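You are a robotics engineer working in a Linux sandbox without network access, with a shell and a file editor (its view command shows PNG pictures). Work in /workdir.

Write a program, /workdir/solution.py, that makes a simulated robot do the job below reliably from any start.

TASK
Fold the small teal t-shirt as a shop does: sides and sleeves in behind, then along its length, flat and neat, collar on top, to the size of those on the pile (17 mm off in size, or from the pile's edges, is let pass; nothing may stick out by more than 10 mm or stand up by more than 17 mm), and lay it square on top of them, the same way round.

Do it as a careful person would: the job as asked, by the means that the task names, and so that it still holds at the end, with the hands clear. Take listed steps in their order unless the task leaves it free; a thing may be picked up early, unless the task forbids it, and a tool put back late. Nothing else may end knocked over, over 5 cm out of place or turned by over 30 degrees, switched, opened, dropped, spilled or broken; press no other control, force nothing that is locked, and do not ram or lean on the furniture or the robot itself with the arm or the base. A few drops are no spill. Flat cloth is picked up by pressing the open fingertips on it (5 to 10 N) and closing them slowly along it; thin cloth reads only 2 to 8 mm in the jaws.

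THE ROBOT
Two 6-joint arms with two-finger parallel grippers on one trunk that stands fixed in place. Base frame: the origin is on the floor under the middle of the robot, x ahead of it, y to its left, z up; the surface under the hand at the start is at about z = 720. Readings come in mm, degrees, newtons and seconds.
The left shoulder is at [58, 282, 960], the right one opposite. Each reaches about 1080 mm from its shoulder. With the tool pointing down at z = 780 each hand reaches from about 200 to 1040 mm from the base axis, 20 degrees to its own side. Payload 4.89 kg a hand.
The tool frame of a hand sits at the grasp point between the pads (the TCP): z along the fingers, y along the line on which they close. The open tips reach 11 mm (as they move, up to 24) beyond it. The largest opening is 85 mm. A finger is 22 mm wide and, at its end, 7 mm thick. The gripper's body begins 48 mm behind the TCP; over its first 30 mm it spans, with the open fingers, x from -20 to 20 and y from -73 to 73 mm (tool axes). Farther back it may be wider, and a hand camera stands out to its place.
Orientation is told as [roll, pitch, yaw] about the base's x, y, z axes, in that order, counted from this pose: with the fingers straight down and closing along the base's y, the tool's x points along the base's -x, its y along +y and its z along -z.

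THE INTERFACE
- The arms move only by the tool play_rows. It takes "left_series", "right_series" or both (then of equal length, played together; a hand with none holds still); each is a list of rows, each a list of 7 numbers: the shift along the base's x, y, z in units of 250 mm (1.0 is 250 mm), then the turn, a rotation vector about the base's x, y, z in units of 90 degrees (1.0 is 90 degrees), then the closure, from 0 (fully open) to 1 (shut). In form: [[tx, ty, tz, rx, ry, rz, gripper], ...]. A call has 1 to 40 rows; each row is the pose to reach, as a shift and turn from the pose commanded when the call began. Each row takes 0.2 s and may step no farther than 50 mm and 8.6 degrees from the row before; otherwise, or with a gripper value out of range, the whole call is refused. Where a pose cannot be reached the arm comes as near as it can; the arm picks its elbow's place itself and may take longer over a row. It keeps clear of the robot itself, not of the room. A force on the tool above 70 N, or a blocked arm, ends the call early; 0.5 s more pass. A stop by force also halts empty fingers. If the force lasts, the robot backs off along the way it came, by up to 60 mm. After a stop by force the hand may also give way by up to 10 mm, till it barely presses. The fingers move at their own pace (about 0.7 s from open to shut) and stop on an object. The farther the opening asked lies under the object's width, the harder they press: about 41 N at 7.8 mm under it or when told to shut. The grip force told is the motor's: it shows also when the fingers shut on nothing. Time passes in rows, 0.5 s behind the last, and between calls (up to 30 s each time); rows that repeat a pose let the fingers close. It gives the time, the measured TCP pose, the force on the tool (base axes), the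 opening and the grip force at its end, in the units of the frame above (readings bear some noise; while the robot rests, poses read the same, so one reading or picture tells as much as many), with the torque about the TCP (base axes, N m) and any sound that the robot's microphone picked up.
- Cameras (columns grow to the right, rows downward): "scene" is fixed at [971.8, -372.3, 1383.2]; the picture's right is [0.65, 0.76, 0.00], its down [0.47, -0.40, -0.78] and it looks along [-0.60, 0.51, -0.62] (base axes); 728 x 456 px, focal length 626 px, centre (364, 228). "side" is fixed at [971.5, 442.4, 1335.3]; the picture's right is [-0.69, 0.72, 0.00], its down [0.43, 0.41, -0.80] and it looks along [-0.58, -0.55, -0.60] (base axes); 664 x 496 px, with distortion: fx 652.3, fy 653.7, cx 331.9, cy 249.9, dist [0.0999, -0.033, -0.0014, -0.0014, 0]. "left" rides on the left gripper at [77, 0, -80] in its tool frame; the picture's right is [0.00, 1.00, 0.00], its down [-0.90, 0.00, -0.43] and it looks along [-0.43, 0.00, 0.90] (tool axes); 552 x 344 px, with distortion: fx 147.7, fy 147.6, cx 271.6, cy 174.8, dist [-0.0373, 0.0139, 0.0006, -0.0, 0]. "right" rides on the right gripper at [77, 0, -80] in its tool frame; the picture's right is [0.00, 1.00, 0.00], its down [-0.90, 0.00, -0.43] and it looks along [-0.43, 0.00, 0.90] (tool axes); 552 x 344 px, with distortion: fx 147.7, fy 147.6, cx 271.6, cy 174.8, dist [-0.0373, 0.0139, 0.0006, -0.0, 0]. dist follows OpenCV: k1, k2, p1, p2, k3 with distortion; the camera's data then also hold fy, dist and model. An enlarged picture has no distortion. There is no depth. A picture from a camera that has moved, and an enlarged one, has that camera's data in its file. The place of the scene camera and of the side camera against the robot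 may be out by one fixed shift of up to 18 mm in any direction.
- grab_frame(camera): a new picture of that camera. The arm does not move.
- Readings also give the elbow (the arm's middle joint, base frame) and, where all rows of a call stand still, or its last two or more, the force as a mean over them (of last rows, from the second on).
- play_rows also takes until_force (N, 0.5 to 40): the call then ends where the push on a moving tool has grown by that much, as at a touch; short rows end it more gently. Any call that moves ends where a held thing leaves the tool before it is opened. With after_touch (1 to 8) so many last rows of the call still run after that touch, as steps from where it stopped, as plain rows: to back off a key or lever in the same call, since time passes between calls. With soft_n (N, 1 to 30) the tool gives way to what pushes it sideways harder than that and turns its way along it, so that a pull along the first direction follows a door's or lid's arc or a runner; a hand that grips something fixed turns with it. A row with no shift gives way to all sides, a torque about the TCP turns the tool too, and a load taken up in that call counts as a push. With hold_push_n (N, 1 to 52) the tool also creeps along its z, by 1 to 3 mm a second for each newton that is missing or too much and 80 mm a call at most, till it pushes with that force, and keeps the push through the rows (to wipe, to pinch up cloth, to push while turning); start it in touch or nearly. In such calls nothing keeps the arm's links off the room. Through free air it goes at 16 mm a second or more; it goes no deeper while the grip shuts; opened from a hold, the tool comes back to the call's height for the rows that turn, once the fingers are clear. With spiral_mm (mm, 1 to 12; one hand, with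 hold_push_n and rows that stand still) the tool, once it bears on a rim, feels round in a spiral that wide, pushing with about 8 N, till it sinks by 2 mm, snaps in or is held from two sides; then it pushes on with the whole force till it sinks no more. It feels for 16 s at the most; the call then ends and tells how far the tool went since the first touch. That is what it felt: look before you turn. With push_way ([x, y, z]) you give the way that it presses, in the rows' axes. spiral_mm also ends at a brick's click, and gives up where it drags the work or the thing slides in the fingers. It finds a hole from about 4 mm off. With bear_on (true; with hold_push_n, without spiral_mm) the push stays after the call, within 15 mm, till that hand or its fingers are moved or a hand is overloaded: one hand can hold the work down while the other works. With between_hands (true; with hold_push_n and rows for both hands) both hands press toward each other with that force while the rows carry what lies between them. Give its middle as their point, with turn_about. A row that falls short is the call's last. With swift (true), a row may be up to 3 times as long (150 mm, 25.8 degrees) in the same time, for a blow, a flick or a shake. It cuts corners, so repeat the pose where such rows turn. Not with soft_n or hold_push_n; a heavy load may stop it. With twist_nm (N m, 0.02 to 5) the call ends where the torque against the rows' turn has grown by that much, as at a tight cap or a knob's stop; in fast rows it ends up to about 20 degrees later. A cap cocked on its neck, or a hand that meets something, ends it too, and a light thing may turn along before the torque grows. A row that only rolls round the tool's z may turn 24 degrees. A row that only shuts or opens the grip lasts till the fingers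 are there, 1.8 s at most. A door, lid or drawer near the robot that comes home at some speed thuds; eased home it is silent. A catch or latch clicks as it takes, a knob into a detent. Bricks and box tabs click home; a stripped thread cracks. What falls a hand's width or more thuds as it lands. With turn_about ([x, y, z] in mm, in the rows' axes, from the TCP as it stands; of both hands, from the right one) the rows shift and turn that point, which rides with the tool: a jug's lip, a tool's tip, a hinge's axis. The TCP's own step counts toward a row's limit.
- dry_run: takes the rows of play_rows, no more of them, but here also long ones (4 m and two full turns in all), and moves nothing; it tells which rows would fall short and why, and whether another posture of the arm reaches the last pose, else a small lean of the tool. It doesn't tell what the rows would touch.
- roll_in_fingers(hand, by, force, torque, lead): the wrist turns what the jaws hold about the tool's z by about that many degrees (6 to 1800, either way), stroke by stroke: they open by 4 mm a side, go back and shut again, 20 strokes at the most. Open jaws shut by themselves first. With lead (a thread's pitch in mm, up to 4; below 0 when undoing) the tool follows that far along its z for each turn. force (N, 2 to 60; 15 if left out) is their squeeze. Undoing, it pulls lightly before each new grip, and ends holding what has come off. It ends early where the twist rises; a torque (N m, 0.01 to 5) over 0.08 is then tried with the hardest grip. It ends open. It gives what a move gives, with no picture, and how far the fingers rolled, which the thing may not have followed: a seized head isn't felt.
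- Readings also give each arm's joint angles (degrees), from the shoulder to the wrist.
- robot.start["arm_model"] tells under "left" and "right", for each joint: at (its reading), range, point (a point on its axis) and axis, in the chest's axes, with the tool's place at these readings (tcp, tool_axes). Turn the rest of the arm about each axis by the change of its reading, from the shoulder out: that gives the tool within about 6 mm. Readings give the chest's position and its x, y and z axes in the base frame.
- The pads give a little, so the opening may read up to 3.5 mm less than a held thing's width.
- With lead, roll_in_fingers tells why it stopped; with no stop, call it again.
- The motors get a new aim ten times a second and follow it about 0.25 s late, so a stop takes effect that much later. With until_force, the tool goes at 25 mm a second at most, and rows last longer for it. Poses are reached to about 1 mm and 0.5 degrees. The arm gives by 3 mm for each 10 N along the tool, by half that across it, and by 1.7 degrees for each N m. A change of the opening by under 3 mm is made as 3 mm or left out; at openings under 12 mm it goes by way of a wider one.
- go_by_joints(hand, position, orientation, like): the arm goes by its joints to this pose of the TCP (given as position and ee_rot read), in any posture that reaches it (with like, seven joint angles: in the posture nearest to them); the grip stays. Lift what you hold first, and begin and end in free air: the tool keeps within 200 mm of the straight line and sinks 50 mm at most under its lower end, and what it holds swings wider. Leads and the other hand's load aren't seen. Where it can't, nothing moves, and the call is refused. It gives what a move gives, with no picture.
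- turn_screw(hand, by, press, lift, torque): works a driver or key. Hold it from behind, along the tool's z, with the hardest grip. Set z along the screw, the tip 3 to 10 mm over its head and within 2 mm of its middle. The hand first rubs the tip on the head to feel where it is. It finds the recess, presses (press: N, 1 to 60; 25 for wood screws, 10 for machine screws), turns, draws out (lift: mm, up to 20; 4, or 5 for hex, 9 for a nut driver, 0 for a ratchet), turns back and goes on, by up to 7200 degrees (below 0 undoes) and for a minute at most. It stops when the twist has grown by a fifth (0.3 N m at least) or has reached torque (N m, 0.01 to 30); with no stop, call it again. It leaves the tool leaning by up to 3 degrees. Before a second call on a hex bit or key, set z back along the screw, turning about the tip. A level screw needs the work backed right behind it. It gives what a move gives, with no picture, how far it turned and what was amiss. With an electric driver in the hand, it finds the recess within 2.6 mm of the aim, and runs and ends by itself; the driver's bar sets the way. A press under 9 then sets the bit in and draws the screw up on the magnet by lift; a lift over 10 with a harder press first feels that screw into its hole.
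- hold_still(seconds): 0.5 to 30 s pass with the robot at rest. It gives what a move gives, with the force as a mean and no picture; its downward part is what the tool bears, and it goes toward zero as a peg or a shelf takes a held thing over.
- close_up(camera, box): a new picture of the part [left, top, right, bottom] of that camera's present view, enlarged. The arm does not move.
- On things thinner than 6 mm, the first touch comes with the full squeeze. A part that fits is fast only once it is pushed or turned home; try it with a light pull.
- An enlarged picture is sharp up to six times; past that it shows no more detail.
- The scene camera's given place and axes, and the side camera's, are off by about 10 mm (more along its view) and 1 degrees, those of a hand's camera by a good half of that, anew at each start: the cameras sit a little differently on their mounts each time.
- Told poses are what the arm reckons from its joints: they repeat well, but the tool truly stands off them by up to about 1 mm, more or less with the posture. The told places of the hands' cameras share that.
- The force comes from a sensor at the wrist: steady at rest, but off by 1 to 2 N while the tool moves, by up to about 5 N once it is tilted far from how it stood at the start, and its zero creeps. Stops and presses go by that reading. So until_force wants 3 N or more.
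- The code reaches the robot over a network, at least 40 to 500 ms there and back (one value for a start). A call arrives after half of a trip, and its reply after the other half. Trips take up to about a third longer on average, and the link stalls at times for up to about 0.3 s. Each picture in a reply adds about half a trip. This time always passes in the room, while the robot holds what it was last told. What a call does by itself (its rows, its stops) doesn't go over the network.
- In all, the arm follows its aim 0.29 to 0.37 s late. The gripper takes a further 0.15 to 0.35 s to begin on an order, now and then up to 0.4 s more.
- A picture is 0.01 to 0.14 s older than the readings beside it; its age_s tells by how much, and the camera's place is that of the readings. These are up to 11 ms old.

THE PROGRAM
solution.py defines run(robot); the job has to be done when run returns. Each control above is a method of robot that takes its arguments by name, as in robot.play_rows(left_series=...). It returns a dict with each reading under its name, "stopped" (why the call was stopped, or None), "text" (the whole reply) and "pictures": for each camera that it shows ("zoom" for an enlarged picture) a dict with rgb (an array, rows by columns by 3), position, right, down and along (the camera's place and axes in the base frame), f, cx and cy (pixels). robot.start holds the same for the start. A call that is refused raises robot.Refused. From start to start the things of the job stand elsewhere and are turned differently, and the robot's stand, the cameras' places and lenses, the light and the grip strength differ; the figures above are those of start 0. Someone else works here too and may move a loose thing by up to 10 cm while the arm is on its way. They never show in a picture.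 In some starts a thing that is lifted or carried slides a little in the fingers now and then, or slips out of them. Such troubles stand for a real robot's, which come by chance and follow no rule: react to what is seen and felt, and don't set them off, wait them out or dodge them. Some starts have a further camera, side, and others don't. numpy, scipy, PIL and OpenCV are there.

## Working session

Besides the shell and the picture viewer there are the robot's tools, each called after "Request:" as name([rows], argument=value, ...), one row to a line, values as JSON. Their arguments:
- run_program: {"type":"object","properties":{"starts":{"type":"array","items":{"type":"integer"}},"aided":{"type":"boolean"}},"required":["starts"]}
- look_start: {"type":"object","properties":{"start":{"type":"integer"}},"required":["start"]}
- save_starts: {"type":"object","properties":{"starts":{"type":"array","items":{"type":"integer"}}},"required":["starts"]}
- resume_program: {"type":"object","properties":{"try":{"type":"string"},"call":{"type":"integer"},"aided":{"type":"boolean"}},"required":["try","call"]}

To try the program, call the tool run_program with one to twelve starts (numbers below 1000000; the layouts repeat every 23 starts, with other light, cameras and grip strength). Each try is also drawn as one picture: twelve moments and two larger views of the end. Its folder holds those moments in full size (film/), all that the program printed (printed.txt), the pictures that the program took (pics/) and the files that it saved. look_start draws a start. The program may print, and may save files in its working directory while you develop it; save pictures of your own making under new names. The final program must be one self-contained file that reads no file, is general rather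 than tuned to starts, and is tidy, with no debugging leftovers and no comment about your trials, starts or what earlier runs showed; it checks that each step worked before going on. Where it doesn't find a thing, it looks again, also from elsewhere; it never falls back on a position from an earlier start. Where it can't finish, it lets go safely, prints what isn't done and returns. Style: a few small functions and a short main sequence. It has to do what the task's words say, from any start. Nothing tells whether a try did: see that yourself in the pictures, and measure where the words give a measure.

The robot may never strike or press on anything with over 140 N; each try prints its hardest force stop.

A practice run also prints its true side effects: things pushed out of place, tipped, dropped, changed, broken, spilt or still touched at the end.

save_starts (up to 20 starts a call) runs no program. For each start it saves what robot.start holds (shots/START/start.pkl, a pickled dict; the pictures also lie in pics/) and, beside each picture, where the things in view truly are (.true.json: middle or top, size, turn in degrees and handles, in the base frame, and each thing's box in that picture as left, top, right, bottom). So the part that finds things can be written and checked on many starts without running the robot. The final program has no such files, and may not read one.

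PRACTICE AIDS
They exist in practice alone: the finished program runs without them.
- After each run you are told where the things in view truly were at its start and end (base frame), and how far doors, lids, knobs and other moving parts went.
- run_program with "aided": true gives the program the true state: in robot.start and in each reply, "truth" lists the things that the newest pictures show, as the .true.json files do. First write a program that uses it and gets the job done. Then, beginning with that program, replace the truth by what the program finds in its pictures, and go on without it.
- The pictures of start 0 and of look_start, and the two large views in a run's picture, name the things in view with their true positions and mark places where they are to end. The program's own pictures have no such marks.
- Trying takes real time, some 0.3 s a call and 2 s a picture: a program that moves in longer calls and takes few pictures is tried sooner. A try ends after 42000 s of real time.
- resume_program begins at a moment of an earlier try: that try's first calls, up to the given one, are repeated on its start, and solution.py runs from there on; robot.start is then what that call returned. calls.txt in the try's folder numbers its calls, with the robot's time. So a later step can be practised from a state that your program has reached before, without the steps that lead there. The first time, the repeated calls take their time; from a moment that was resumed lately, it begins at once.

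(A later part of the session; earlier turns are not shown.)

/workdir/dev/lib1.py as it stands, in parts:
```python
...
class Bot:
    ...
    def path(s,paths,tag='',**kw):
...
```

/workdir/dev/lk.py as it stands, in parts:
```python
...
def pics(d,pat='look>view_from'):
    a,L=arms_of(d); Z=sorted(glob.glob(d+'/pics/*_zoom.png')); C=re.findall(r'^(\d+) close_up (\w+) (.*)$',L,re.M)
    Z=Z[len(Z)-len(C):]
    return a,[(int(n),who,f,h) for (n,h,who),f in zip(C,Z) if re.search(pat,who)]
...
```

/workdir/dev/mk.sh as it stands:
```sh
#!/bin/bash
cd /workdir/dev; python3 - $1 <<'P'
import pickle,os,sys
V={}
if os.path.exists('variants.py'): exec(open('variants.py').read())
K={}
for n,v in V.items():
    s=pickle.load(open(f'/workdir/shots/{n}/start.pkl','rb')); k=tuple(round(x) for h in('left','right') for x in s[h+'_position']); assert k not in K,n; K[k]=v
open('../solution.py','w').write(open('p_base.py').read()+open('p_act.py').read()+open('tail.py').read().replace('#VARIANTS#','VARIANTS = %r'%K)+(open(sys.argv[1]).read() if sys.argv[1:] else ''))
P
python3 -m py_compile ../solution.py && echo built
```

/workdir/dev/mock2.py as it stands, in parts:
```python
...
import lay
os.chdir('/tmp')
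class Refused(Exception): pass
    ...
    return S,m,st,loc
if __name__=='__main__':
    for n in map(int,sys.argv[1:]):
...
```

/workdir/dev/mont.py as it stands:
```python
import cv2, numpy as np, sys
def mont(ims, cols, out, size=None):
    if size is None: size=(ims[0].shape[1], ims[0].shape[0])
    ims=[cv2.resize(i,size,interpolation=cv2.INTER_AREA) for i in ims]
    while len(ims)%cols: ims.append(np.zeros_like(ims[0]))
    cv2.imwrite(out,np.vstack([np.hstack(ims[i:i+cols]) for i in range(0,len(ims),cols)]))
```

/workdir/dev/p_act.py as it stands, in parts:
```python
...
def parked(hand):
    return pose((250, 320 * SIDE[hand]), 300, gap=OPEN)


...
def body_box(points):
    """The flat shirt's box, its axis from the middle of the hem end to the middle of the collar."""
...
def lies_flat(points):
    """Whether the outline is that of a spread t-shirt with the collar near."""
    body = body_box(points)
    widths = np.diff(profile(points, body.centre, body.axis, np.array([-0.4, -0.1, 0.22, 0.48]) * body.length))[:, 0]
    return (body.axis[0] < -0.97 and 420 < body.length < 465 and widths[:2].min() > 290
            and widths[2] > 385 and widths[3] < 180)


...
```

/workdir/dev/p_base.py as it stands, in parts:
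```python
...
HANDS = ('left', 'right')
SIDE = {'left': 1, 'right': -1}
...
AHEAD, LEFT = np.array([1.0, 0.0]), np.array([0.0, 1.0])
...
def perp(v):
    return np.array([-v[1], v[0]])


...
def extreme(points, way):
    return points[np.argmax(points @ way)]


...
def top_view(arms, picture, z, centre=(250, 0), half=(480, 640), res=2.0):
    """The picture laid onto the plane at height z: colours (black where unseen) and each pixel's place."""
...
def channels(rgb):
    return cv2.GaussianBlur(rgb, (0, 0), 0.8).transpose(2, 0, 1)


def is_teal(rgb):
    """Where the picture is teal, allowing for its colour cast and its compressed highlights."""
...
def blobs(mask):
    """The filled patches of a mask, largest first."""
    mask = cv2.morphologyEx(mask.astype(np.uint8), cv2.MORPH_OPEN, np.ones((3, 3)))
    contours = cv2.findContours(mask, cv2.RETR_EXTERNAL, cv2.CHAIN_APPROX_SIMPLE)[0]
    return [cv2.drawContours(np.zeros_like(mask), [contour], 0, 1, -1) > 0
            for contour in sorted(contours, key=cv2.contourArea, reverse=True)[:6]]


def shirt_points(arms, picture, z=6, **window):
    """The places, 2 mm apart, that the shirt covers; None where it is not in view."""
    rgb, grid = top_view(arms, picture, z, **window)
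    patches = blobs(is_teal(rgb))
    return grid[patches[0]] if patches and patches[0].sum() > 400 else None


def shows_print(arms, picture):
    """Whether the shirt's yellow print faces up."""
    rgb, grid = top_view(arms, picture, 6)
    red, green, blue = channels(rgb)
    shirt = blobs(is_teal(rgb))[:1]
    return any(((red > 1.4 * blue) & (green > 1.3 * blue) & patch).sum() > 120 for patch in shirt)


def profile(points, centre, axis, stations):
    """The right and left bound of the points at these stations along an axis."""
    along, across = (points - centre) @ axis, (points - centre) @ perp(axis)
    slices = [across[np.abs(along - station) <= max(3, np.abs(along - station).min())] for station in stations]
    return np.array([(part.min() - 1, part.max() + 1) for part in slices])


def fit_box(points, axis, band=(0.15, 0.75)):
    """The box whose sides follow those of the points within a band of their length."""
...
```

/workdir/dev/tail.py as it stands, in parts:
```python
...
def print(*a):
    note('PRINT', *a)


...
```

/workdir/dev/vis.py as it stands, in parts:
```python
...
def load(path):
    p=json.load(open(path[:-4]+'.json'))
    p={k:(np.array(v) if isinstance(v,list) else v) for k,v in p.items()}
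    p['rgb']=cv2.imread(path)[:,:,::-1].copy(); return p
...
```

```bash
sed -n '/^66 /,/^84 /p' /tmp/mk0/log.txt | cut -c1-200; cat /tmp/mock_18.txt; cd /workdir/dev; cat lg.sh; ./lg.sh 016_start12 | sed -n '/fold_side/p' | head -30 | cut -c1-200
```

```text
66 [16s t=122.6] turn_over l[361 -16 16 0 0 25] F[0 0 5] w3  
67 [16s t=123.9] fold_sides>fold_side>fold_side>let_go l[361 -50 86 0 0 25] F[0 0 5] w28.0  
68 [16s t=126.4] fold_side>fold_side>look>view_from>approach l[261 -51 385 0 0 0] F[0 0 5] w85.0 r[250 -320 300 0 0 0] F[0 0 5] w85.0  
69 close_up left fold_sides>fold_side>fold_side>look>view_from
70 [17s t=129.1] fold_sides>fold_side>fold_side>pinch>approach l[145 188 110 0 0 -3] F[0 0 5] w32.0 r[250 -320 300 0 0 0] F[0 0 5] w85.0  
71 close_up left fold_side>fold_side>pinch>seen_closely
   = seen_closely Grip(edge=([144.66, 193.  ]), outward=([-0.,  1.]), yaw=0, lean=([0., 0.]))
72 [17s t=130.6] fold_sides>fold_side>fold_side>pinch l[145 188 0 0 0 -3] F[0 0 5] w32.0  
73 [17s t=131.7] fold_sides>fold_side>fold_side>pinch l[145 178 17 0 0 -3] F[0 0 5] w3  
74 [18s t=134.2] turn_over l[132 -91 24 0 0 0] F[0 0 5] w3  
75 grab_frame left fold_sides>fold_side>fold_side>wide_picture
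   = side_bound 95.0
76 [18s t=135.9] fold_sides>fold_side>fold_side l[132 -106 24 0 0 45] F[0 0 5] w3  
77 [18s t=137.2] fold_sides>fold_side>fold_side>let_go l[132 -140 94 0 0 45] F[0 0 5] w28.0  
78 [18s t=139.9] fold_sides>look>view_from>approach l[261 -51 385 0 0 0] F[0 0 5] w85.0 r[250 -320 300 0 0 0] F[0 0 5] w85.0  
79 close_up left fold_sides>look>view_from
   = side_bound 95.0
   = side_bound 95.0
   = side_bound 95.0
   = body Box(centre=array([260.58, -51.  ]), axis=array([-1., -0.]), length=np.float64(441.84), width=np.float64(318.0)) right 88.0
   = side_bound 159.0
80 [19s t=143.6] fold_sides>fold_side>fold_side>pinch>approach l[250 320 300 0 0 0] F[0 0 5] w85.0 r[365 -207 111 0 0 2] F[0 0 5] w32.0  
81 close_up right fold_side>fold_side>pinch>seen_closely
   = seen_closely Grip(edge=([ 364.08, -209.  ]), outward=([ 0., -1.]), yaw=0, lean=([0., 0.]))
82 [19s t=145.1] fold_sides>fold_side>fold_side>pinch r[364 -206 1 0 0 2] F[0 0 5] w32.0  
83 [19s t=146.2] fold_sides>fold_side>fold_side>pinch r[364 -192 18 0 0 2] F[0 0 5] w3  
84 [19s t=147.7] turn_over r[361 -79 16 0 2 -24] F[0 0 5] w3  
== 18 t 259 calls 149 origin [430. 134.] packet [226. 186.] ['hem_place (390, 0)'] 
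   25 hang_and_lay {'chest right': (17, 11)}
   26 hang_and_lay {'chest right': (16, 1)}
   32 hang_and_lay {'chest right': (13, 0)}
   40 hang_and_lay {'chest right': (11, 15)}
   62 spread>turn_by_hem {'arms70': (8, 3)}
   63 hang_and_lay {'chest right': (12, 5)}
   64 hang_and_lay {'chest right': (12, 0)}
   70 hang_and_lay {'chest right': (14, 0)}
   88 fold_side>fold_side {'arms30': (8, 3)}
   89 fold_sides>fold_side>fold_side>let_go {'arms30': (8, 0)}
   115 turn_over {'chest right': (12, 15)}
   116 fold_length>let_go {'chest right': (4, 1)}
   127 stack>stack {'arms11': (2, 7), 'arms30': (-11, 28)}
   128 stack>stack {'arms30': (8, 5)}
   138 pat>pat {'arms30': (-8, 10)}
   139 pat>pat {'arms30': (6, 0)}
   140 pat>_stereo>view_from>approach {'arms30': (14, 0)}
#!/bin/bash
f=/workdir/runs/$1/log.txt; [ -f $f ] || f=$(ls /workdir/runs/$1*/log.txt|head -1)
sed 's/\[\[//;s/\]\]//;s/, / /g;s/np.float64//g' $f | grep -v -e close_up -e seen_closely -e KEY -e FRAME -e grab_frame -e 'view_from' -e ' dry ' | cut -c1-170
55 [3578s t=123.2] fold_sides>fold_side>pinch l[368 150 110 4 0 -2] F[-0.3 -0.1 1.0] w31.5 r[250 -320 300 0 0 0] F[0.3 0.0 0.2] w85.2  
57 [3603s t=125.2] fold_sides>fold_side>pinch l[368 146 1 3 0 -2] F[-0.1 0.0 2.3] w31.5  
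58 [3664s t=127.1] fold_sides>fold_side>pinch l[368 146 17 3 0 -2] F[-0.1 -0.5 -0.7] w2.0  
59 [3723s t=128.9] fold_sides>fold_side>turn_over l[367 36 16 4 -2 25] F[0.1 1.1 0.0] w2.0  
60 [3766s t=131.1] fold_sides>fold_side>let_go l[370 2 86 4 0 24] F[0.5 0.8 1.0] w28.0  
63 [3786s t=136.6] fold_sides>fold_side>pinch l[144 193 111 4 0 -3] F[-0.2 -0.2 0.1] w32.5 r[250 -320 300 0 0 0] F[0.8 0.6 0.3] w85.2  
65 [3824s t=138.5] fold_sides>fold_side>pinch l[153 192 2 4 0 -3] F[-1.1 0.6 6.2] w32.5  
66 [3905s t=140.5] fold_sides>fold_side>pinch l[153 192 17 4 0 -3] F[-0.5 -0.7 -0.1] w2.5  
67 [4008s t=143.3] fold_sides>fold_side>turn_over l[136 -18 24 4 0 0] F[-0.1 0.4 0.5] w2.5  
69 [4094s t=145.4] fold_sides>fold_side l[141 -77 24 4 -3 45] F[1.1 2.3 1.7] w2.5  
70 [4161s t=147.6] fold_sides>fold_side>let_go l[143 -111 94 4 -3 45] F[1.6 1.5 0.8] w28.5  
73 [4182s t=153.2] fold_sides>fold_side>pinch l[250 320 300 0 0 0] F[0.3 0.2 0.3] w85.2 r[388 -147 110 4 0 2] F[0.2 0.3 0.0] w31.5  
75 [4211s t=155.1] fold_sides>fold_side>pinch r[388 -144 1 4 0 2] F[0.5 0.4 0.6] w31.5  
76 [4276s t=157.1] fold_sides>fold_side>pinch r[388 -144 17 4 0 2] F[-0.5 0.5 0.0] w2.5  
77 [4355s t=159.5] fold_sides>fold_side>turn_over r[372 -41 16 4 12 -20] F[0.6 1.1 0.3] w2.5  
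78 [4405s t=161.7] fold_sides>fold_side>let_go r[370 -8 86 4 16 -17] F[0.4 1.0 0.6] w28.5  
81 [4425s t=167.2] fold_sides>fold_side>pinch l[250 320 300 0 0 0] F[-0.2 0.4 0.6] w85.2 r[136 -195 110 4 0 3] F[0.2 1.3 0.4] w32.5  
83 [4464s t=169.1] fold_sides>fold_side>pinch r[136 -195 2 4 0 3] F[-0.3 0.4 5.3] w32.8  
84 [4549s t=171.1] fold_sides>fold_side>pinch r[136 -195 17 4 0 3] F[-0.2 0.9 -0.2] w3.2  
85 [4627s t=173.2] fold_sides>fold_side>turn_over r[139 -61 24 4 0 0] F[0.0 0.4 0.7] w3.2  
87 [4722s t=175.4] fold_sides>fold_side r[139 -61 25 4 3 -45] F[1.1 1.1 1.0] w3.2  
88 [4806s t=177.5] fold_sides>fold_side>let_go r[137 -27 94 4 3 -45] F[1.9 0.8 0.3] w28.5  
```

View /workdir/start0/pics/000_scene.png

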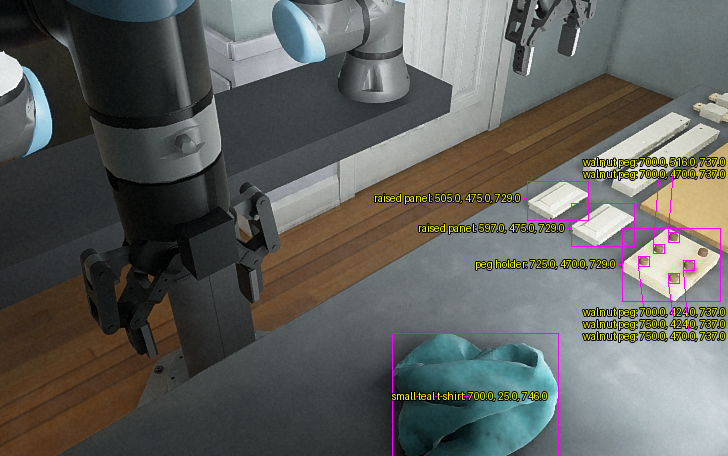

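```bash
cd /workdir; python3 - <<'P'
import json,glob
from collections import defaultdict
D=defaultdict(list)
for n in range(23):
    for f in glob.glob(f'shots/{n}/pics/*.true.json'):
        j=json.load(open(f))
        j=j if isinstance(j,list) else j.get('things',j)
        for t in j:
            D[t['name']].append((n,t.get('top_z'),t.get('size'),t.get('centre') or t.get('top')))
for k,v in D.items(): print(k,len(v),v[0])
P
ls runs | head -50; ls runs/016_start12 runs/016_start12/pics | head -80
```

```text
small teal t-shirt 92 (0, 793.0, None, [700.0, 25.0, 746.0])
folded t-shirt 276 (0, None, [189.0, 229.0, 21.0], [754.0, -290.0, 772.0])
walnut peg 436 (0, None, [14.0, 14.0, 22.0], [700.0, 424.0, 737.0])
raised panel 176 (0, None, [104.0, 58.0, 19.0], [505.0, 475.0, 729.0])
peg holder 76 (0, None, [132.0, 90.0, 18.0], [725.0, 470.0, 729.0])
002_start1
004_start0
005_start0
005_start2
005_start3
005_start8
007_start0
007_start115
007_start138
007_start161
007_start184
007_start207
007_start23
007_start230
007_start253
007_start46
007_start69
007_start92
008_start0
008_start115
008_start138
008_start161
008_start184
008_start207
008_start23
008_start230
008_start253
008_start46
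008_start69
008_start92
009_start0
010_start0
011_start0
012_start0
013_start0
013_start10
013_start11
013_start13
013_start15
013_start17
013_start18
013_start20
013_start4
013_start5
013_start6
013_start9
014_start0
014_start1
014_start11
014_start13
runs/016_start12:
calls.txt
film
film.png
log.txt
pics
printed.txt
solution.py

runs/016_start12/pics:
000_left.json
000_left.png
000_right.json
000_right.png
000_scene.json
000_scene.png
000_side.json
000_side.png
002_zoom.json
002_zoom.png
003_zoom.json
003_zoom.png
006_zoom.json
006_zoom.png
007_zoom.json
007_zoom.png
009_zoom.json
009_zoom.png
010_zoom.json
010_zoom.png
013_zoom.json
013_zoom.png
014_zoom.json
014_zoom.png
017_zoom.json
017_zoom.png
032_zoom.json
032_zoom.png
034_zoom.json
034_zoom.png
047_zoom.json
047_zoom.png
049_zoom.json
049_zoom.png
056_zoom.json
056_zoom.png
059_zoom.json
059_zoom.png
072_zoom.json
072_zoom.png
074_zoom.json
074_zoom.png
081_zoom.json
081_zoom.png
084_zoom.json
084_zoom.png
088_left.json
088_left.png
093_zoom.json
093_zoom.png
096_zoom.json
096_zoom.png
103_zoom.json
103_zoom.png
105_zoom.json
105_zoom.png
110_right.json
110_right.png
115_zoom.json
115_zoom.png
117_zoom.json
117_zoom.png
118_zoom.json
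118_zoom.png
123_zoom.json
123_zoom.png
124_zoom.json
124_zoom.png
127_zoom.json
127_zoom.png
```

```bash
cd /workdir/dev; sed -i 's/return pose((250, 320 \* SIDE\[hand\]), 300, gap=OPEN)/return pose((250, 385 * SIDE[hand]), 300, gap=OPEN)/' p_act.py; ./mk.sh; cat lk.py; cat fin.py; cat m3.py; cat > mockall.sh <<'E'
#!/bin/bash
cd /workdir/dev
one(){ python3 - $1 <<'P'
import sys,os
n=sys.argv[1]
sys.path.insert(0,'/workdir/dev')
src=open('/workdir/dev/mock2.py').read().replace("os.chdir('/tmp')","os.makedirs('/tmp/mk%s',exist_ok=True); os.chdir('/tmp/mk%s')"%(n,n))
exec(compile(src,'mock2','exec'),{'__name__':'__main__'})
P
}
export -f one
echo "$@" | tr ' ' '\n' | OMP_NUM_THREADS=1 xargs -P2 -I{} bash -c 'one {} > /tmp/mock_{}.txt 2>&1'
for s in "$@"; do cat /tmp/mock_$s.txt; done
E
chmod +x mockall.sh; time ./mockall.sh 0 8 9 12 13 14 19 11
```

```text
built
import sys,re,glob,json,os
from p_base import *
from vis import load
from mont import mont
import pickle
def arms_of(d):
    L=open(d+'/log.txt').read(); o,ang,m=json.loads(re.findall(r'FRAME (.*)',L)[-1])
    a=Arms.__new__(Arms); a.origin=np.array(o); a.turn=Rotation.from_euler('z',ang,degrees=True); a.mount={h:np.array(v) for h,v in m.items()}
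    return a,L
def pics(d,pat='look>view_from'):
    a,L=arms_of(d); Z=sorted(glob.glob(d+'/pics/*_zoom.png')); C=re.findall(r'^(\d+) close_up (\w+) (.*)$',L,re.M)
    Z=Z[len(Z)-len(C):]
    return a,[(int(n),who,f,h) for (n,h,who),f in zip(C,Z) if re.search(pat,who)]
def tile(a,f,h,centre=(220,0),half=(300,300),res=2,z=6,label='',step=100):
    rgb,grid=top_view(a,dict(load(f),hand=h),z,centre,half,res); g=rgb[is_teal(rgb)]
    im=np.clip(rgb*(150/np.percentile(g[:,1],70) if len(g)>50 else 1),0,255).astype(np.uint8)
    if step:
        im[np.abs((grid[:,0,0]+res/2)%step)<res,::6]=255; im[::6,np.abs((grid[0,:,1]+res/2)%step)<res]=255
    im=im[::-1,::-1,::-1].copy(); cv2.putText(im,label,(2,im.shape[0]-4),0,.4,(0,255,255)); return im
if __name__=='__main__':
    run=sys.argv[1]; idx=[int(i) for i in sys.argv[2].split(',')]; res=float(sys.argv[3]); cols=int(sys.argv[4]); S=sys.argv[5:] or sorted([d.split('start')[1] for d in glob.glob(f'../runs/{run}_start*')],key=int)
    ims=[]
    for s in S:
        a,P=pics(f'../runs/{run}_start{s}')
        for i in idx:
            ims.append(tile(a,P[i][2],P[i][3],res=res,label=f's{s} #{P[i][0]}') if -len(P)<=i<len(P) else np.zeros((10,10,3),np.uint8))
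    mont(ims,cols,'v.png',(int(600/res),)*2)
import sys
from lk import *
run=sys.argv[1]; S=sys.argv[2:] or sorted([d.split('start')[1] for d in glob.glob(f'../runs/{run}_start*')],key=int)
ims=[]
for s in S:
    d=f'../runs/{run}_start{s}'; a,P=pics(d); L=open(d+'/log.txt').read()
    m=re.findall(r'= packet Box\(centre=array\((.*?)\), axis=array\((.*?)\), length=(.*?), width=(.*?)\) Box\(centre=array\((.*?)\), axis=array\((.*?)\), length=(.*?), width=(.*?)\) (.*)',L)
    if not m or 'Traceback' in L: continue
    c,ax,ln,w,pc,pax,pl,pw,h=[np.array(eval(x)) for x in m[-1]]
    for p,cc,aa,z in((P[-2],c,ax,14),(P[-1],pc,pax,h+10)):
        b=Arms.__new__(Arms); b.origin=a.origin+a.turn.apply([*cc,0]); b.turn=a.turn*Rotation.from_euler('z',heading(aa),degrees=True); b.mount=a.mount
        im=tile(b,p[2],p[3],(0,0),(150,125),1.0,z,f's{s}',0); cv2.rectangle(im,(125-94,150-114),(125+94,150+114),(255,255,255),1); ims.append(im)
mont(ims,6,'v.png',(250,300))
from lk import *
import p_base_016 as old
R=[]
for d in sorted(glob.glob('../runs/016_*')+glob.glob('../runs/014_*')):
    a,P=pics(d)
    for p in P:
        rgb,grid=top_view(a,dict(load(p[2]),hand=p[3]),6,(240,-50),(300,400),2.4)
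        m,n=blobs(is_teal(rgb)),blobs(old.is_teal(rgb))
        if m and n: R.append(((m[0]^n[0]).sum(),d[-11:],p[0],rgb,m[0],n[0]))
R.sort(key=lambda r:-r[0]); print([r[:3] for r in R[:16]],len(R))
ims=[]
for r in R[:12]:
    im=np.clip(r[3],0,255).astype(np.uint8)[...,::-1].copy()
    for m,c in((r[5],(0,0,255)),(r[4],(0,255,255))): cv2.drawContours(im,cv2.findContours(m.astype(np.uint8),0,1)[0],-1,c,1)
    ims.append(im[::-1,::-1].copy())
mont(ims,4,'v.png',(334,250))
== 0 t 235 calls 134 origin [430. 108.] packet [226. 186.] ['hem_place (470, -50)'] 
== 8 t 239 calls 136 origin [430. 123.] packet [226. 186.] ['hem_place (450, -40)'] 
== 9 t 252 calls 136 origin [430. 125.] packet [226. 186.] ['hem_place (390, -80)'] 
   115 stack>stack {'wall right 1': (14, 15)}
   123 stack>_stereo>view_from>approach {'wall right 1': (18, 2)}
   131 pat>_stereo>view_from>approach {'wall right 1': (18, 2)}
== 12 t 238 calls 136 origin [430. 122.] packet [226. 186.] ['hem_place (430, -40)'] 
== 13 t 243 calls 136 origin [430. 134.] packet [228. 186.] ['hem_place (390, -60)'] 
   118 stack>stack>let_go {'arms53': (16, 2)}
   119 stack>_stereo>view_from>approach {'arms53': (16, 0)}
== 14 t 237 calls 140 origin [430. 113.] packet [226. 186.] ['hem_place (470, -10)'] 
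   123 stack>_stereo>view_from>approach {'wall right 2': (20, 21)}
   129 pat>pat {'wall right 2': (8, 14)}
   131 pat>_stereo>view_from>approach {'wall right 2': (16, 18)}
== 19 t 234 calls 137 origin [430. 100.] packet [226. 186.] ['hem_place (480, 0)'] 
   48 spread>turn_by_hem>view_from>approach {'arms35': (17, 12), 'arms45': (13, 13)}
== 11 t 233 calls 147 origin [430. 134.] packet [226. 186.] ['hem_place (480, 0)'] 
   116 fold_length>let_go {'chest right': (13, 4)}
   117 fold_length>look>view_from>approach {'chest right': (13, 0)}
real	0m25.330s
user	0m42.070s
sys	0m1.024s
```

```bash
cd /workdir/dev; cat > th.py <<'E'
import sys
from lk import *
src=open('p_act.py').read(); exec(src)
for run in sys.argv[1:]:
  for d in sorted(glob.glob(f'../runs/{run}_start*'),key=lambda s:int(s.split('start')[1])):
    a,P=pics(d); out=[]
    for n,who,f,h in P:
        pic=dict(load(f),hand=h); pts=shirt_points(a,pic)
        if pts is None: out.append(f'{n}:none'); continue
        rgb,grid=top_view(a,pic,6); r,g,b=channels(rgb); sh=blobs(is_teal(rgb))[0]
        cnt=int(((r>1.4*b)&(g>1.3*b)&sh).sum())
        tag=who.replace('>look>view_from','').split('>')[-1][:9]
        t=f'{n}:{tag} p{cnt}'
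        if 'spread' in tag or tag=='fold_side' and 'fold_sides>look' in who:
            body=body_box(pts); w=np.diff(profile(pts,body.centre,body.axis,np.array([-0.4,-0.1,0.22,0.48])*body.length))[:,0]
            c={hh:extreme(pts,-AHEAD+LEFT*SIDE[hh]*.8) for hh in HANDS}
            t+=f' L{body.length:.0f} ax{body.axis[0]:.3f} w{w.round().astype(int).tolist()} flat={lies_flat(pts)} near{np.linalg.norm(c["left"]-c["right"]):.0f}'
            t+=' ptp%.0f'%np.ptp(pts@perp(fit_box(pts,-AHEAD).axis))
        out.append(t)
    print(d[8:],' | '.join(out))
E
python3 th.py 016 2>&1 | cut -c1-700
```

```text
016_start2 14:view_from p0 | 24:open_up p0 | 35:view_from p0 | 54:view_from p0 | 62:fold_side p0 | 72:fold_side p0 L449 ax-0.999 w[244, 246, 280, 122] flat=False near272 ptp286 | 80:fold_side p0 | 90:view_from p0
016_start7 14:view_from p0 | 24:open_up p0 | 35:view_from p0 | 54:view_from p0 | 62:fold_side p0 | 72:fold_side p0 L442 ax-1.000 w[242, 256, 294, 126] flat=False near288 ptp304 | 80:fold_side p0 | 90:view_from p0 | 103:view_from p0 | 121:view_from p1250
016_start8 14:view_from p0 | 24:open_up p0 | 35:view_from p0 | 54:view_from p0 | 62:fold_side p0 | 72:fold_side p0 L453 ax-1.000 w[268, 298, 298, 120] flat=False near258 ptp339 | 80:fold_side p0 | 90:view_from p0 | 103:view_from p0 | 123:view_from p0
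016_start12 14:view_from p0 | 24:open_up p0 | 35:view_from p0 | 54:view_from p0 | 62:fold_side p0 | 72:fold_side p0 L444 ax-1.000 w[238, 240, 276, 122] flat=False near263 ptp276 | 80:fold_side p0 | 90:view_from p0 | 103:view_from p0 | 122:view_from p0
016_start13 14:view_from p0 | 24:open_up p0 | 35:view_from p0 | 54:view_from p0 | 62:fold_side p0 | 72:fold_side p0 L436 ax-0.999 w[238, 244, 282, 134] flat=False near279 ptp292 | 80:fold_side p0 | 90:view_from p0
016_start14 14:view_from p0 | 24:open_up p0 | 35:view_from p0 | 54:view_from p0 | 62:fold_side p0 | 72:fold_side p0 L447 ax-0.999 w[246, 262, 294, 126] flat=False near289 ptp303 | 80:fold_side p0 | 90:view_from p0 | 103:view_from p0 | 122:view_from p0
016_start16 14:view_from p0 | 24:open_up p0 | 35:view_from p0 | 54:view_from p0 | 62:fold_side p0 | 72:fold_side p0 L441 ax-0.998 w[242, 247, 335, 116] flat=False near327 ptp336 | 80:fold_side p0 | 90:view_from p0 | 103:view_from p0 | 123:view_from p1434
016_start17 14:view_from p0 | 24:open_up p0 | 35:view_from p0 | 54:view_from p0 | 62:fold_side p0 | 72:fold_side p0 L440 ax-0.999 w[243, 243, 281, 128] flat=False near277 ptp287 | 80:fold_side p0 | 90:view_from p0 | 103:view_from p0 | 122:view_from p1371
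016_start19 17:view_from p0 | 27:open_up p0 | 38:view_from p0 | 57:view_from p0 | 65:fold_side p0 | 75:fold_side p0 L443 ax-0.996 w[239, 253, 295, 124] flat=False near275 ptp306 | 83:fold_side p0 | 93:view_from p0 | 106:view_from p0 | 125:view_from p977
016_start20 14:view_from p0 | 24:open_up p0 | 35:view_from p0 | 54:view_from p0 | 62:fold_side p0 | 72:fold_side p0 L443 ax-1.000 w[250, 264, 290, 138] flat=False near287 ptp310 | 84:fold_side p0 | 93:view_from p0 | 106:view_from p0 | 126:view_from p1359
016_start21 14:view_from p0 | 24:open_up p0 | 35:view_from p0 | 54:view_from p0 | 62:fold_side p0 | 72:fold_side p0 L462 ax-0.907 w[97, 253, 292, 71] flat=False near390 ptp416 | 80:fold_side p0 | 90:view_from p0
016_start22 14:view_from p0 | 24:open_up p0 | 35:view_from p0 | 54:view_from p0 | 62:fold_side p0 | 72:fold_side p0 L443 ax-0.998 w[239, 249, 275, 118] flat=False near260 ptp287 | 80:fold_side p0 | 90:view_from p0 | 103:view_from p0 | 121:view_from p0
```

```bash
cd /workdir/dev; sed -i "s/if 'spread' in tag or tag=='fold_side' and 'fold_sides>look' in who:/if len(out) in (2,3,6):/" th.py; python3 th.py 016 2>&1 | sed 's/view_from//g' | awk -F'|' '{print $1,"|",$3,"|",$4,"|",$7}' | cut -c1-400; python3 fin.py 016
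```

```text
016_start2 14: p0  |  35: p0 L481 ax-0.679 w[80, 295, 339, 2] flat=False near310 ptp469  |  54: p0 L444 ax-0.999 w[310, 316, 410, 132] flat=True near420 ptp428  |  80:fold_side p0 L448 ax-0.999 w[162, 176, 268, 128] flat=False near205 ptp281 
016_start7 14: p0  |  35: p0 L313 ax-0.999 w[443, 326, 325, 316] flat=False near314 ptp467  |  54: p0 L441 ax-0.999 w[307, 317, 421, 128] flat=True near434 ptp442  |  80:fold_side p0 L423 ax-0.998 w[185, 203, 277, 178] flat=False near242 ptp297 
016_start8 14: p0  |  35: p0 L422 ax-0.495 w[179, 329, 307, 2] flat=False near310 ptp468  |  54: p0 L447 ax-1.000 w[322, 324, 404, 126] flat=True near428 ptp436  |  80:fold_side p0 L448 ax-0.991 w[192, 200, 270, 119] flat=False near105 ptp287 
016_start12 14: p0  |  35: p0 L310 ax-0.991 w[475, 326, 328, 250] flat=False near313 ptp475  |  54: p0 L445 ax-0.998 w[303, 313, 393, 120] flat=True near380 ptp406  |  80:fold_side p0 L440 ax-0.997 w[171, 191, 261, 110] flat=False near182 ptp269 
016_start13 14: p0  |  35: p0 L340 ax-0.996 w[466, 324, 326, 171] flat=False near312 ptp468  |  54: p0 L437 ax-0.999 w[316, 320, 412, 136] flat=True near424 ptp428  |  80:fold_side p0 L369 ax-0.979 w[162, 191, 219, 202] flat=False near264 ptp285 
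016_start14 14: p0  |  35: p0 L339 ax-0.829 w[170, 365, 300, 106] flat=False near312 ptp465  |  54: p0 L445 ax-0.999 w[306, 316, 394, 126] flat=True near406 ptp418  |  80:fold_side p0 L446 ax-0.998 w[168, 188, 279, 128] flat=False near192 ptp281 
016_start16 14: p0  |  35: p0 L402 ax-0.503 w[268, 321, 270, 2] flat=False near312 ptp463  |  54: p0 L445 ax-1.000 w[304, 314, 468, 122] flat=True near468 ptp480  |  80:fold_side p0 L449 ax-1.000 w[162, 174, 280, 120] flat=False near195 ptp315 
016_start17 14: p0  |  35: p0 L305 ax-0.999 w[451, 325, 323, 218] flat=False near308 ptp462  |  54: p0 L440 ax-1.000 w[316, 318, 402, 134] flat=True near408 ptp427  |  80:fold_side p0 L444 ax-1.000 w[164, 180, 270, 126] flat=False near190 ptp275 
016_start19 17: p0  |  38: p0 L338 ax-0.787 w[177, 374, 368, 99] flat=False near310 ptp462  |  57: p0 L442 ax-1.000 w[318, 320, 410, 126] flat=True near422 ptp435  |  83:fold_side p0 L443 ax-1.000 w[164, 190, 282, 130] flat=False near198 ptp283 
016_start20 14: p0  |  35: p0 L311 ax-1.000 w[452, 324, 324, 170] flat=False near310 ptp466  |  54: p0 L442 ax-1.000 w[318, 320, 392, 126] flat=True near401 ptp420  |  84:fold_side p0 L433 ax-0.999 w[166, 198, 266, 178] flat=False near216 ptp289 
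016_start21 14: p0  |  35: p0 L302 ax-0.991 w[466, 329, 329, 139] flat=False near310 ptp461  |  54: p0 L444 ax-1.000 w[318, 322, 406, 134] flat=True near386 ptp429  |  80:fold_side p0 L465 ax-0.655 w[105, 273, 269, 182] flat=False near276 ptp409 
016_start22 14: p0  |  35: p0 L330 ax-0.999 w[460, 320, 322, 258] flat=False near308 ptp468  |  54: p0 L441 ax-1.000 w[316, 316, 410, 132] flat=True near425 ptp431  |  80:fold_side p0 L451 ax-1.000 w[164, 190, 260, 124] flat=False near207 ptp279 
```

View /workdir/dev/v.png

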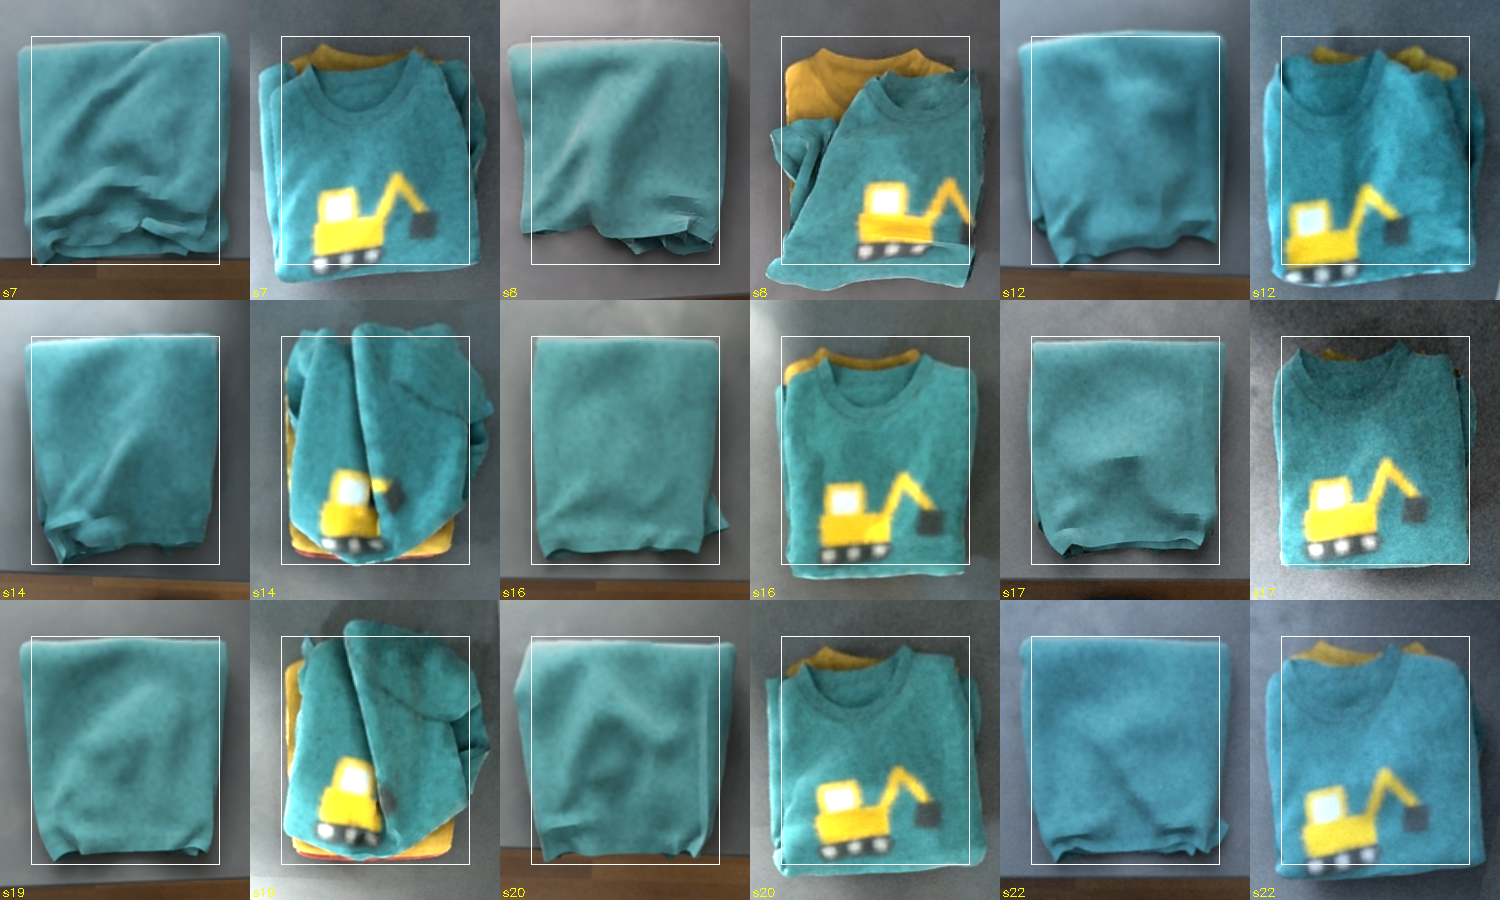

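```bash
cd /workdir/dev; python3 - <<'P'
s=open('p_base.py').read()
s=s.replace('''    shirt = blobs(is_teal(rgb))[:1]
    return any(((red > 1.4 * blue) & (green > 1.3 * blue) & patch).sum() > 120 for patch in shirt)
''','''    shirt = cv2.morphologyEx(blobs(is_teal(rgb))[0].astype(np.uint8), cv2.MORPH_CLOSE, np.ones((41, 41))) > 0
    return ((red > 1.4 * blue) & (green > 1.3 * blue) & shirt).sum() > 250
''')
open('p_base.py','w').write(s)
s=open('p_act.py').read()
s=s.replace("widths[2] > 385","widths[2] > 370").replace("widths[:2].min() > 290","widths[:2].min() > 285")
open('p_act.py','w').write(s)
s=open('th.py').read()
s=s.replace("sh=blobs(is_teal(rgb))[0]","sh=cv2.morphologyEx(blobs(is_teal(rgb))[0].astype(np.uint8), cv2.MORPH_CLOSE, np.ones((41, 41))) > 0")
open('th.py','w').write(s)
P
python3 th.py 016 | sed 's/view_from//g;s/ L[^|]*//g'
cat > variants.py <<'E'
V={1:dict(station=100),2:dict(station=130),3:dict(station=160),4:dict(sleeve_station=338),5:dict(sleeve_station=362),6:dict(edge_arc=62),
   11:dict(hold=74),13:dict(narrower=12),19:dict(station=130,sleeve_station=362,narrower=12)}
E
./mk.sh; ./mockall.sh 1 3
```

```text
016_start2 14: p0 | 24:open_up p0 | 35: p0| 54: p0| 62:fold_side p0 | 72:fold_side p0 | 80:fold_side p0| 90: p0
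016_start7 14: p0 | 24:open_up p0 | 35: p0| 54: p0| 62:fold_side p0 | 72:fold_side p0 | 80:fold_side p0| 90: p0 | 103: p0 | 121: p1264
016_start8 14: p0 | 24:open_up p0 | 35: p0| 54: p0| 62:fold_side p0 | 72:fold_side p0 | 80:fold_side p0| 90: p0 | 103: p0 | 123: p1396
016_start12 14: p0 | 24:open_up p0 | 35: p0| 54: p0| 62:fold_side p0 | 72:fold_side p0 | 80:fold_side p0| 90: p0 | 103: p0 | 122: p1243
016_start13 14: p0 | 24:open_up p0 | 35: p0| 54: p110| 62:fold_side p48 | 72:fold_side p51 | 80:fold_side p0| 90: p83
016_start14 14: p0 | 24:open_up p0 | 35: p0| 54: p0| 62:fold_side p0 | 72:fold_side p0 | 80:fold_side p0| 90: p0 | 103: p0 | 122: p911
016_start16 14: p0 | 24:open_up p0 | 35: p0| 54: p0| 62:fold_side p0 | 72:fold_side p0 | 80:fold_side p0| 90: p0 | 103: p0 | 123: p1434
016_start17 14: p0 | 24:open_up p0 | 35: p0| 54: p0| 62:fold_side p0 | 72:fold_side p0 | 80:fold_side p0| 90: p0 | 103: p0 | 122: p1373
016_start19 17: p0 | 27:open_up p0 | 38: p0| 57: p0| 65:fold_side p0 | 75:fold_side p0 | 83:fold_side p0| 93: p0 | 106: p0 | 125: p977
016_start20 14: p0 | 24:open_up p0 | 35: p0| 54: p120| 62:fold_side p68 | 72:fold_side p48 | 84:fold_side p0| 93: p65 | 106: p0 | 126: p1437
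016_start21 14: p0 | 24:open_up p0 | 35: p0| 54: p0| 62:fold_side p0 | 72:fold_side p0 | 80:fold_side p0| 90: p0
016_start22 14: p0 | 24:open_up p0 | 35: p0| 54: p0| 62:fold_side p0 | 72:fold_side p0 | 80:fold_side p0| 90: p0 | 103: p0 | 121: p1109
built
== 1 t 233 calls 141 origin [430. 134.] packet [226. 186.] ['hem_place (480, 0)'] 
== 3 t 235 calls 135 origin [430.  94.] packet [226. 186.] ['hem_place (450, 0)'] 
```

```bash
cd /workdir/dev; sed -i 's/return ((red > 1.4 \* blue) \& (green > 1.3 \* blue) \& shirt).sum() > 250/return ((red > 1.4 * blue) \& (green > 1.3 * blue) \& shirt \& (grid[..., 0] > 10)).sum() > 300/' p_base.py; grep -n "> 300" p_base.py; ./mk.sh; ./mockall.sh 5
```

```text
317:    return ((red > 1.4 * blue) & (green > 1.3 * blue) & shirt & (grid[..., 0] > 10)).sum() > 300
built
== 5 t 236 calls 135 origin [430. 134.] packet [226. 186.] ['hem_place (430, -30)'] 
```

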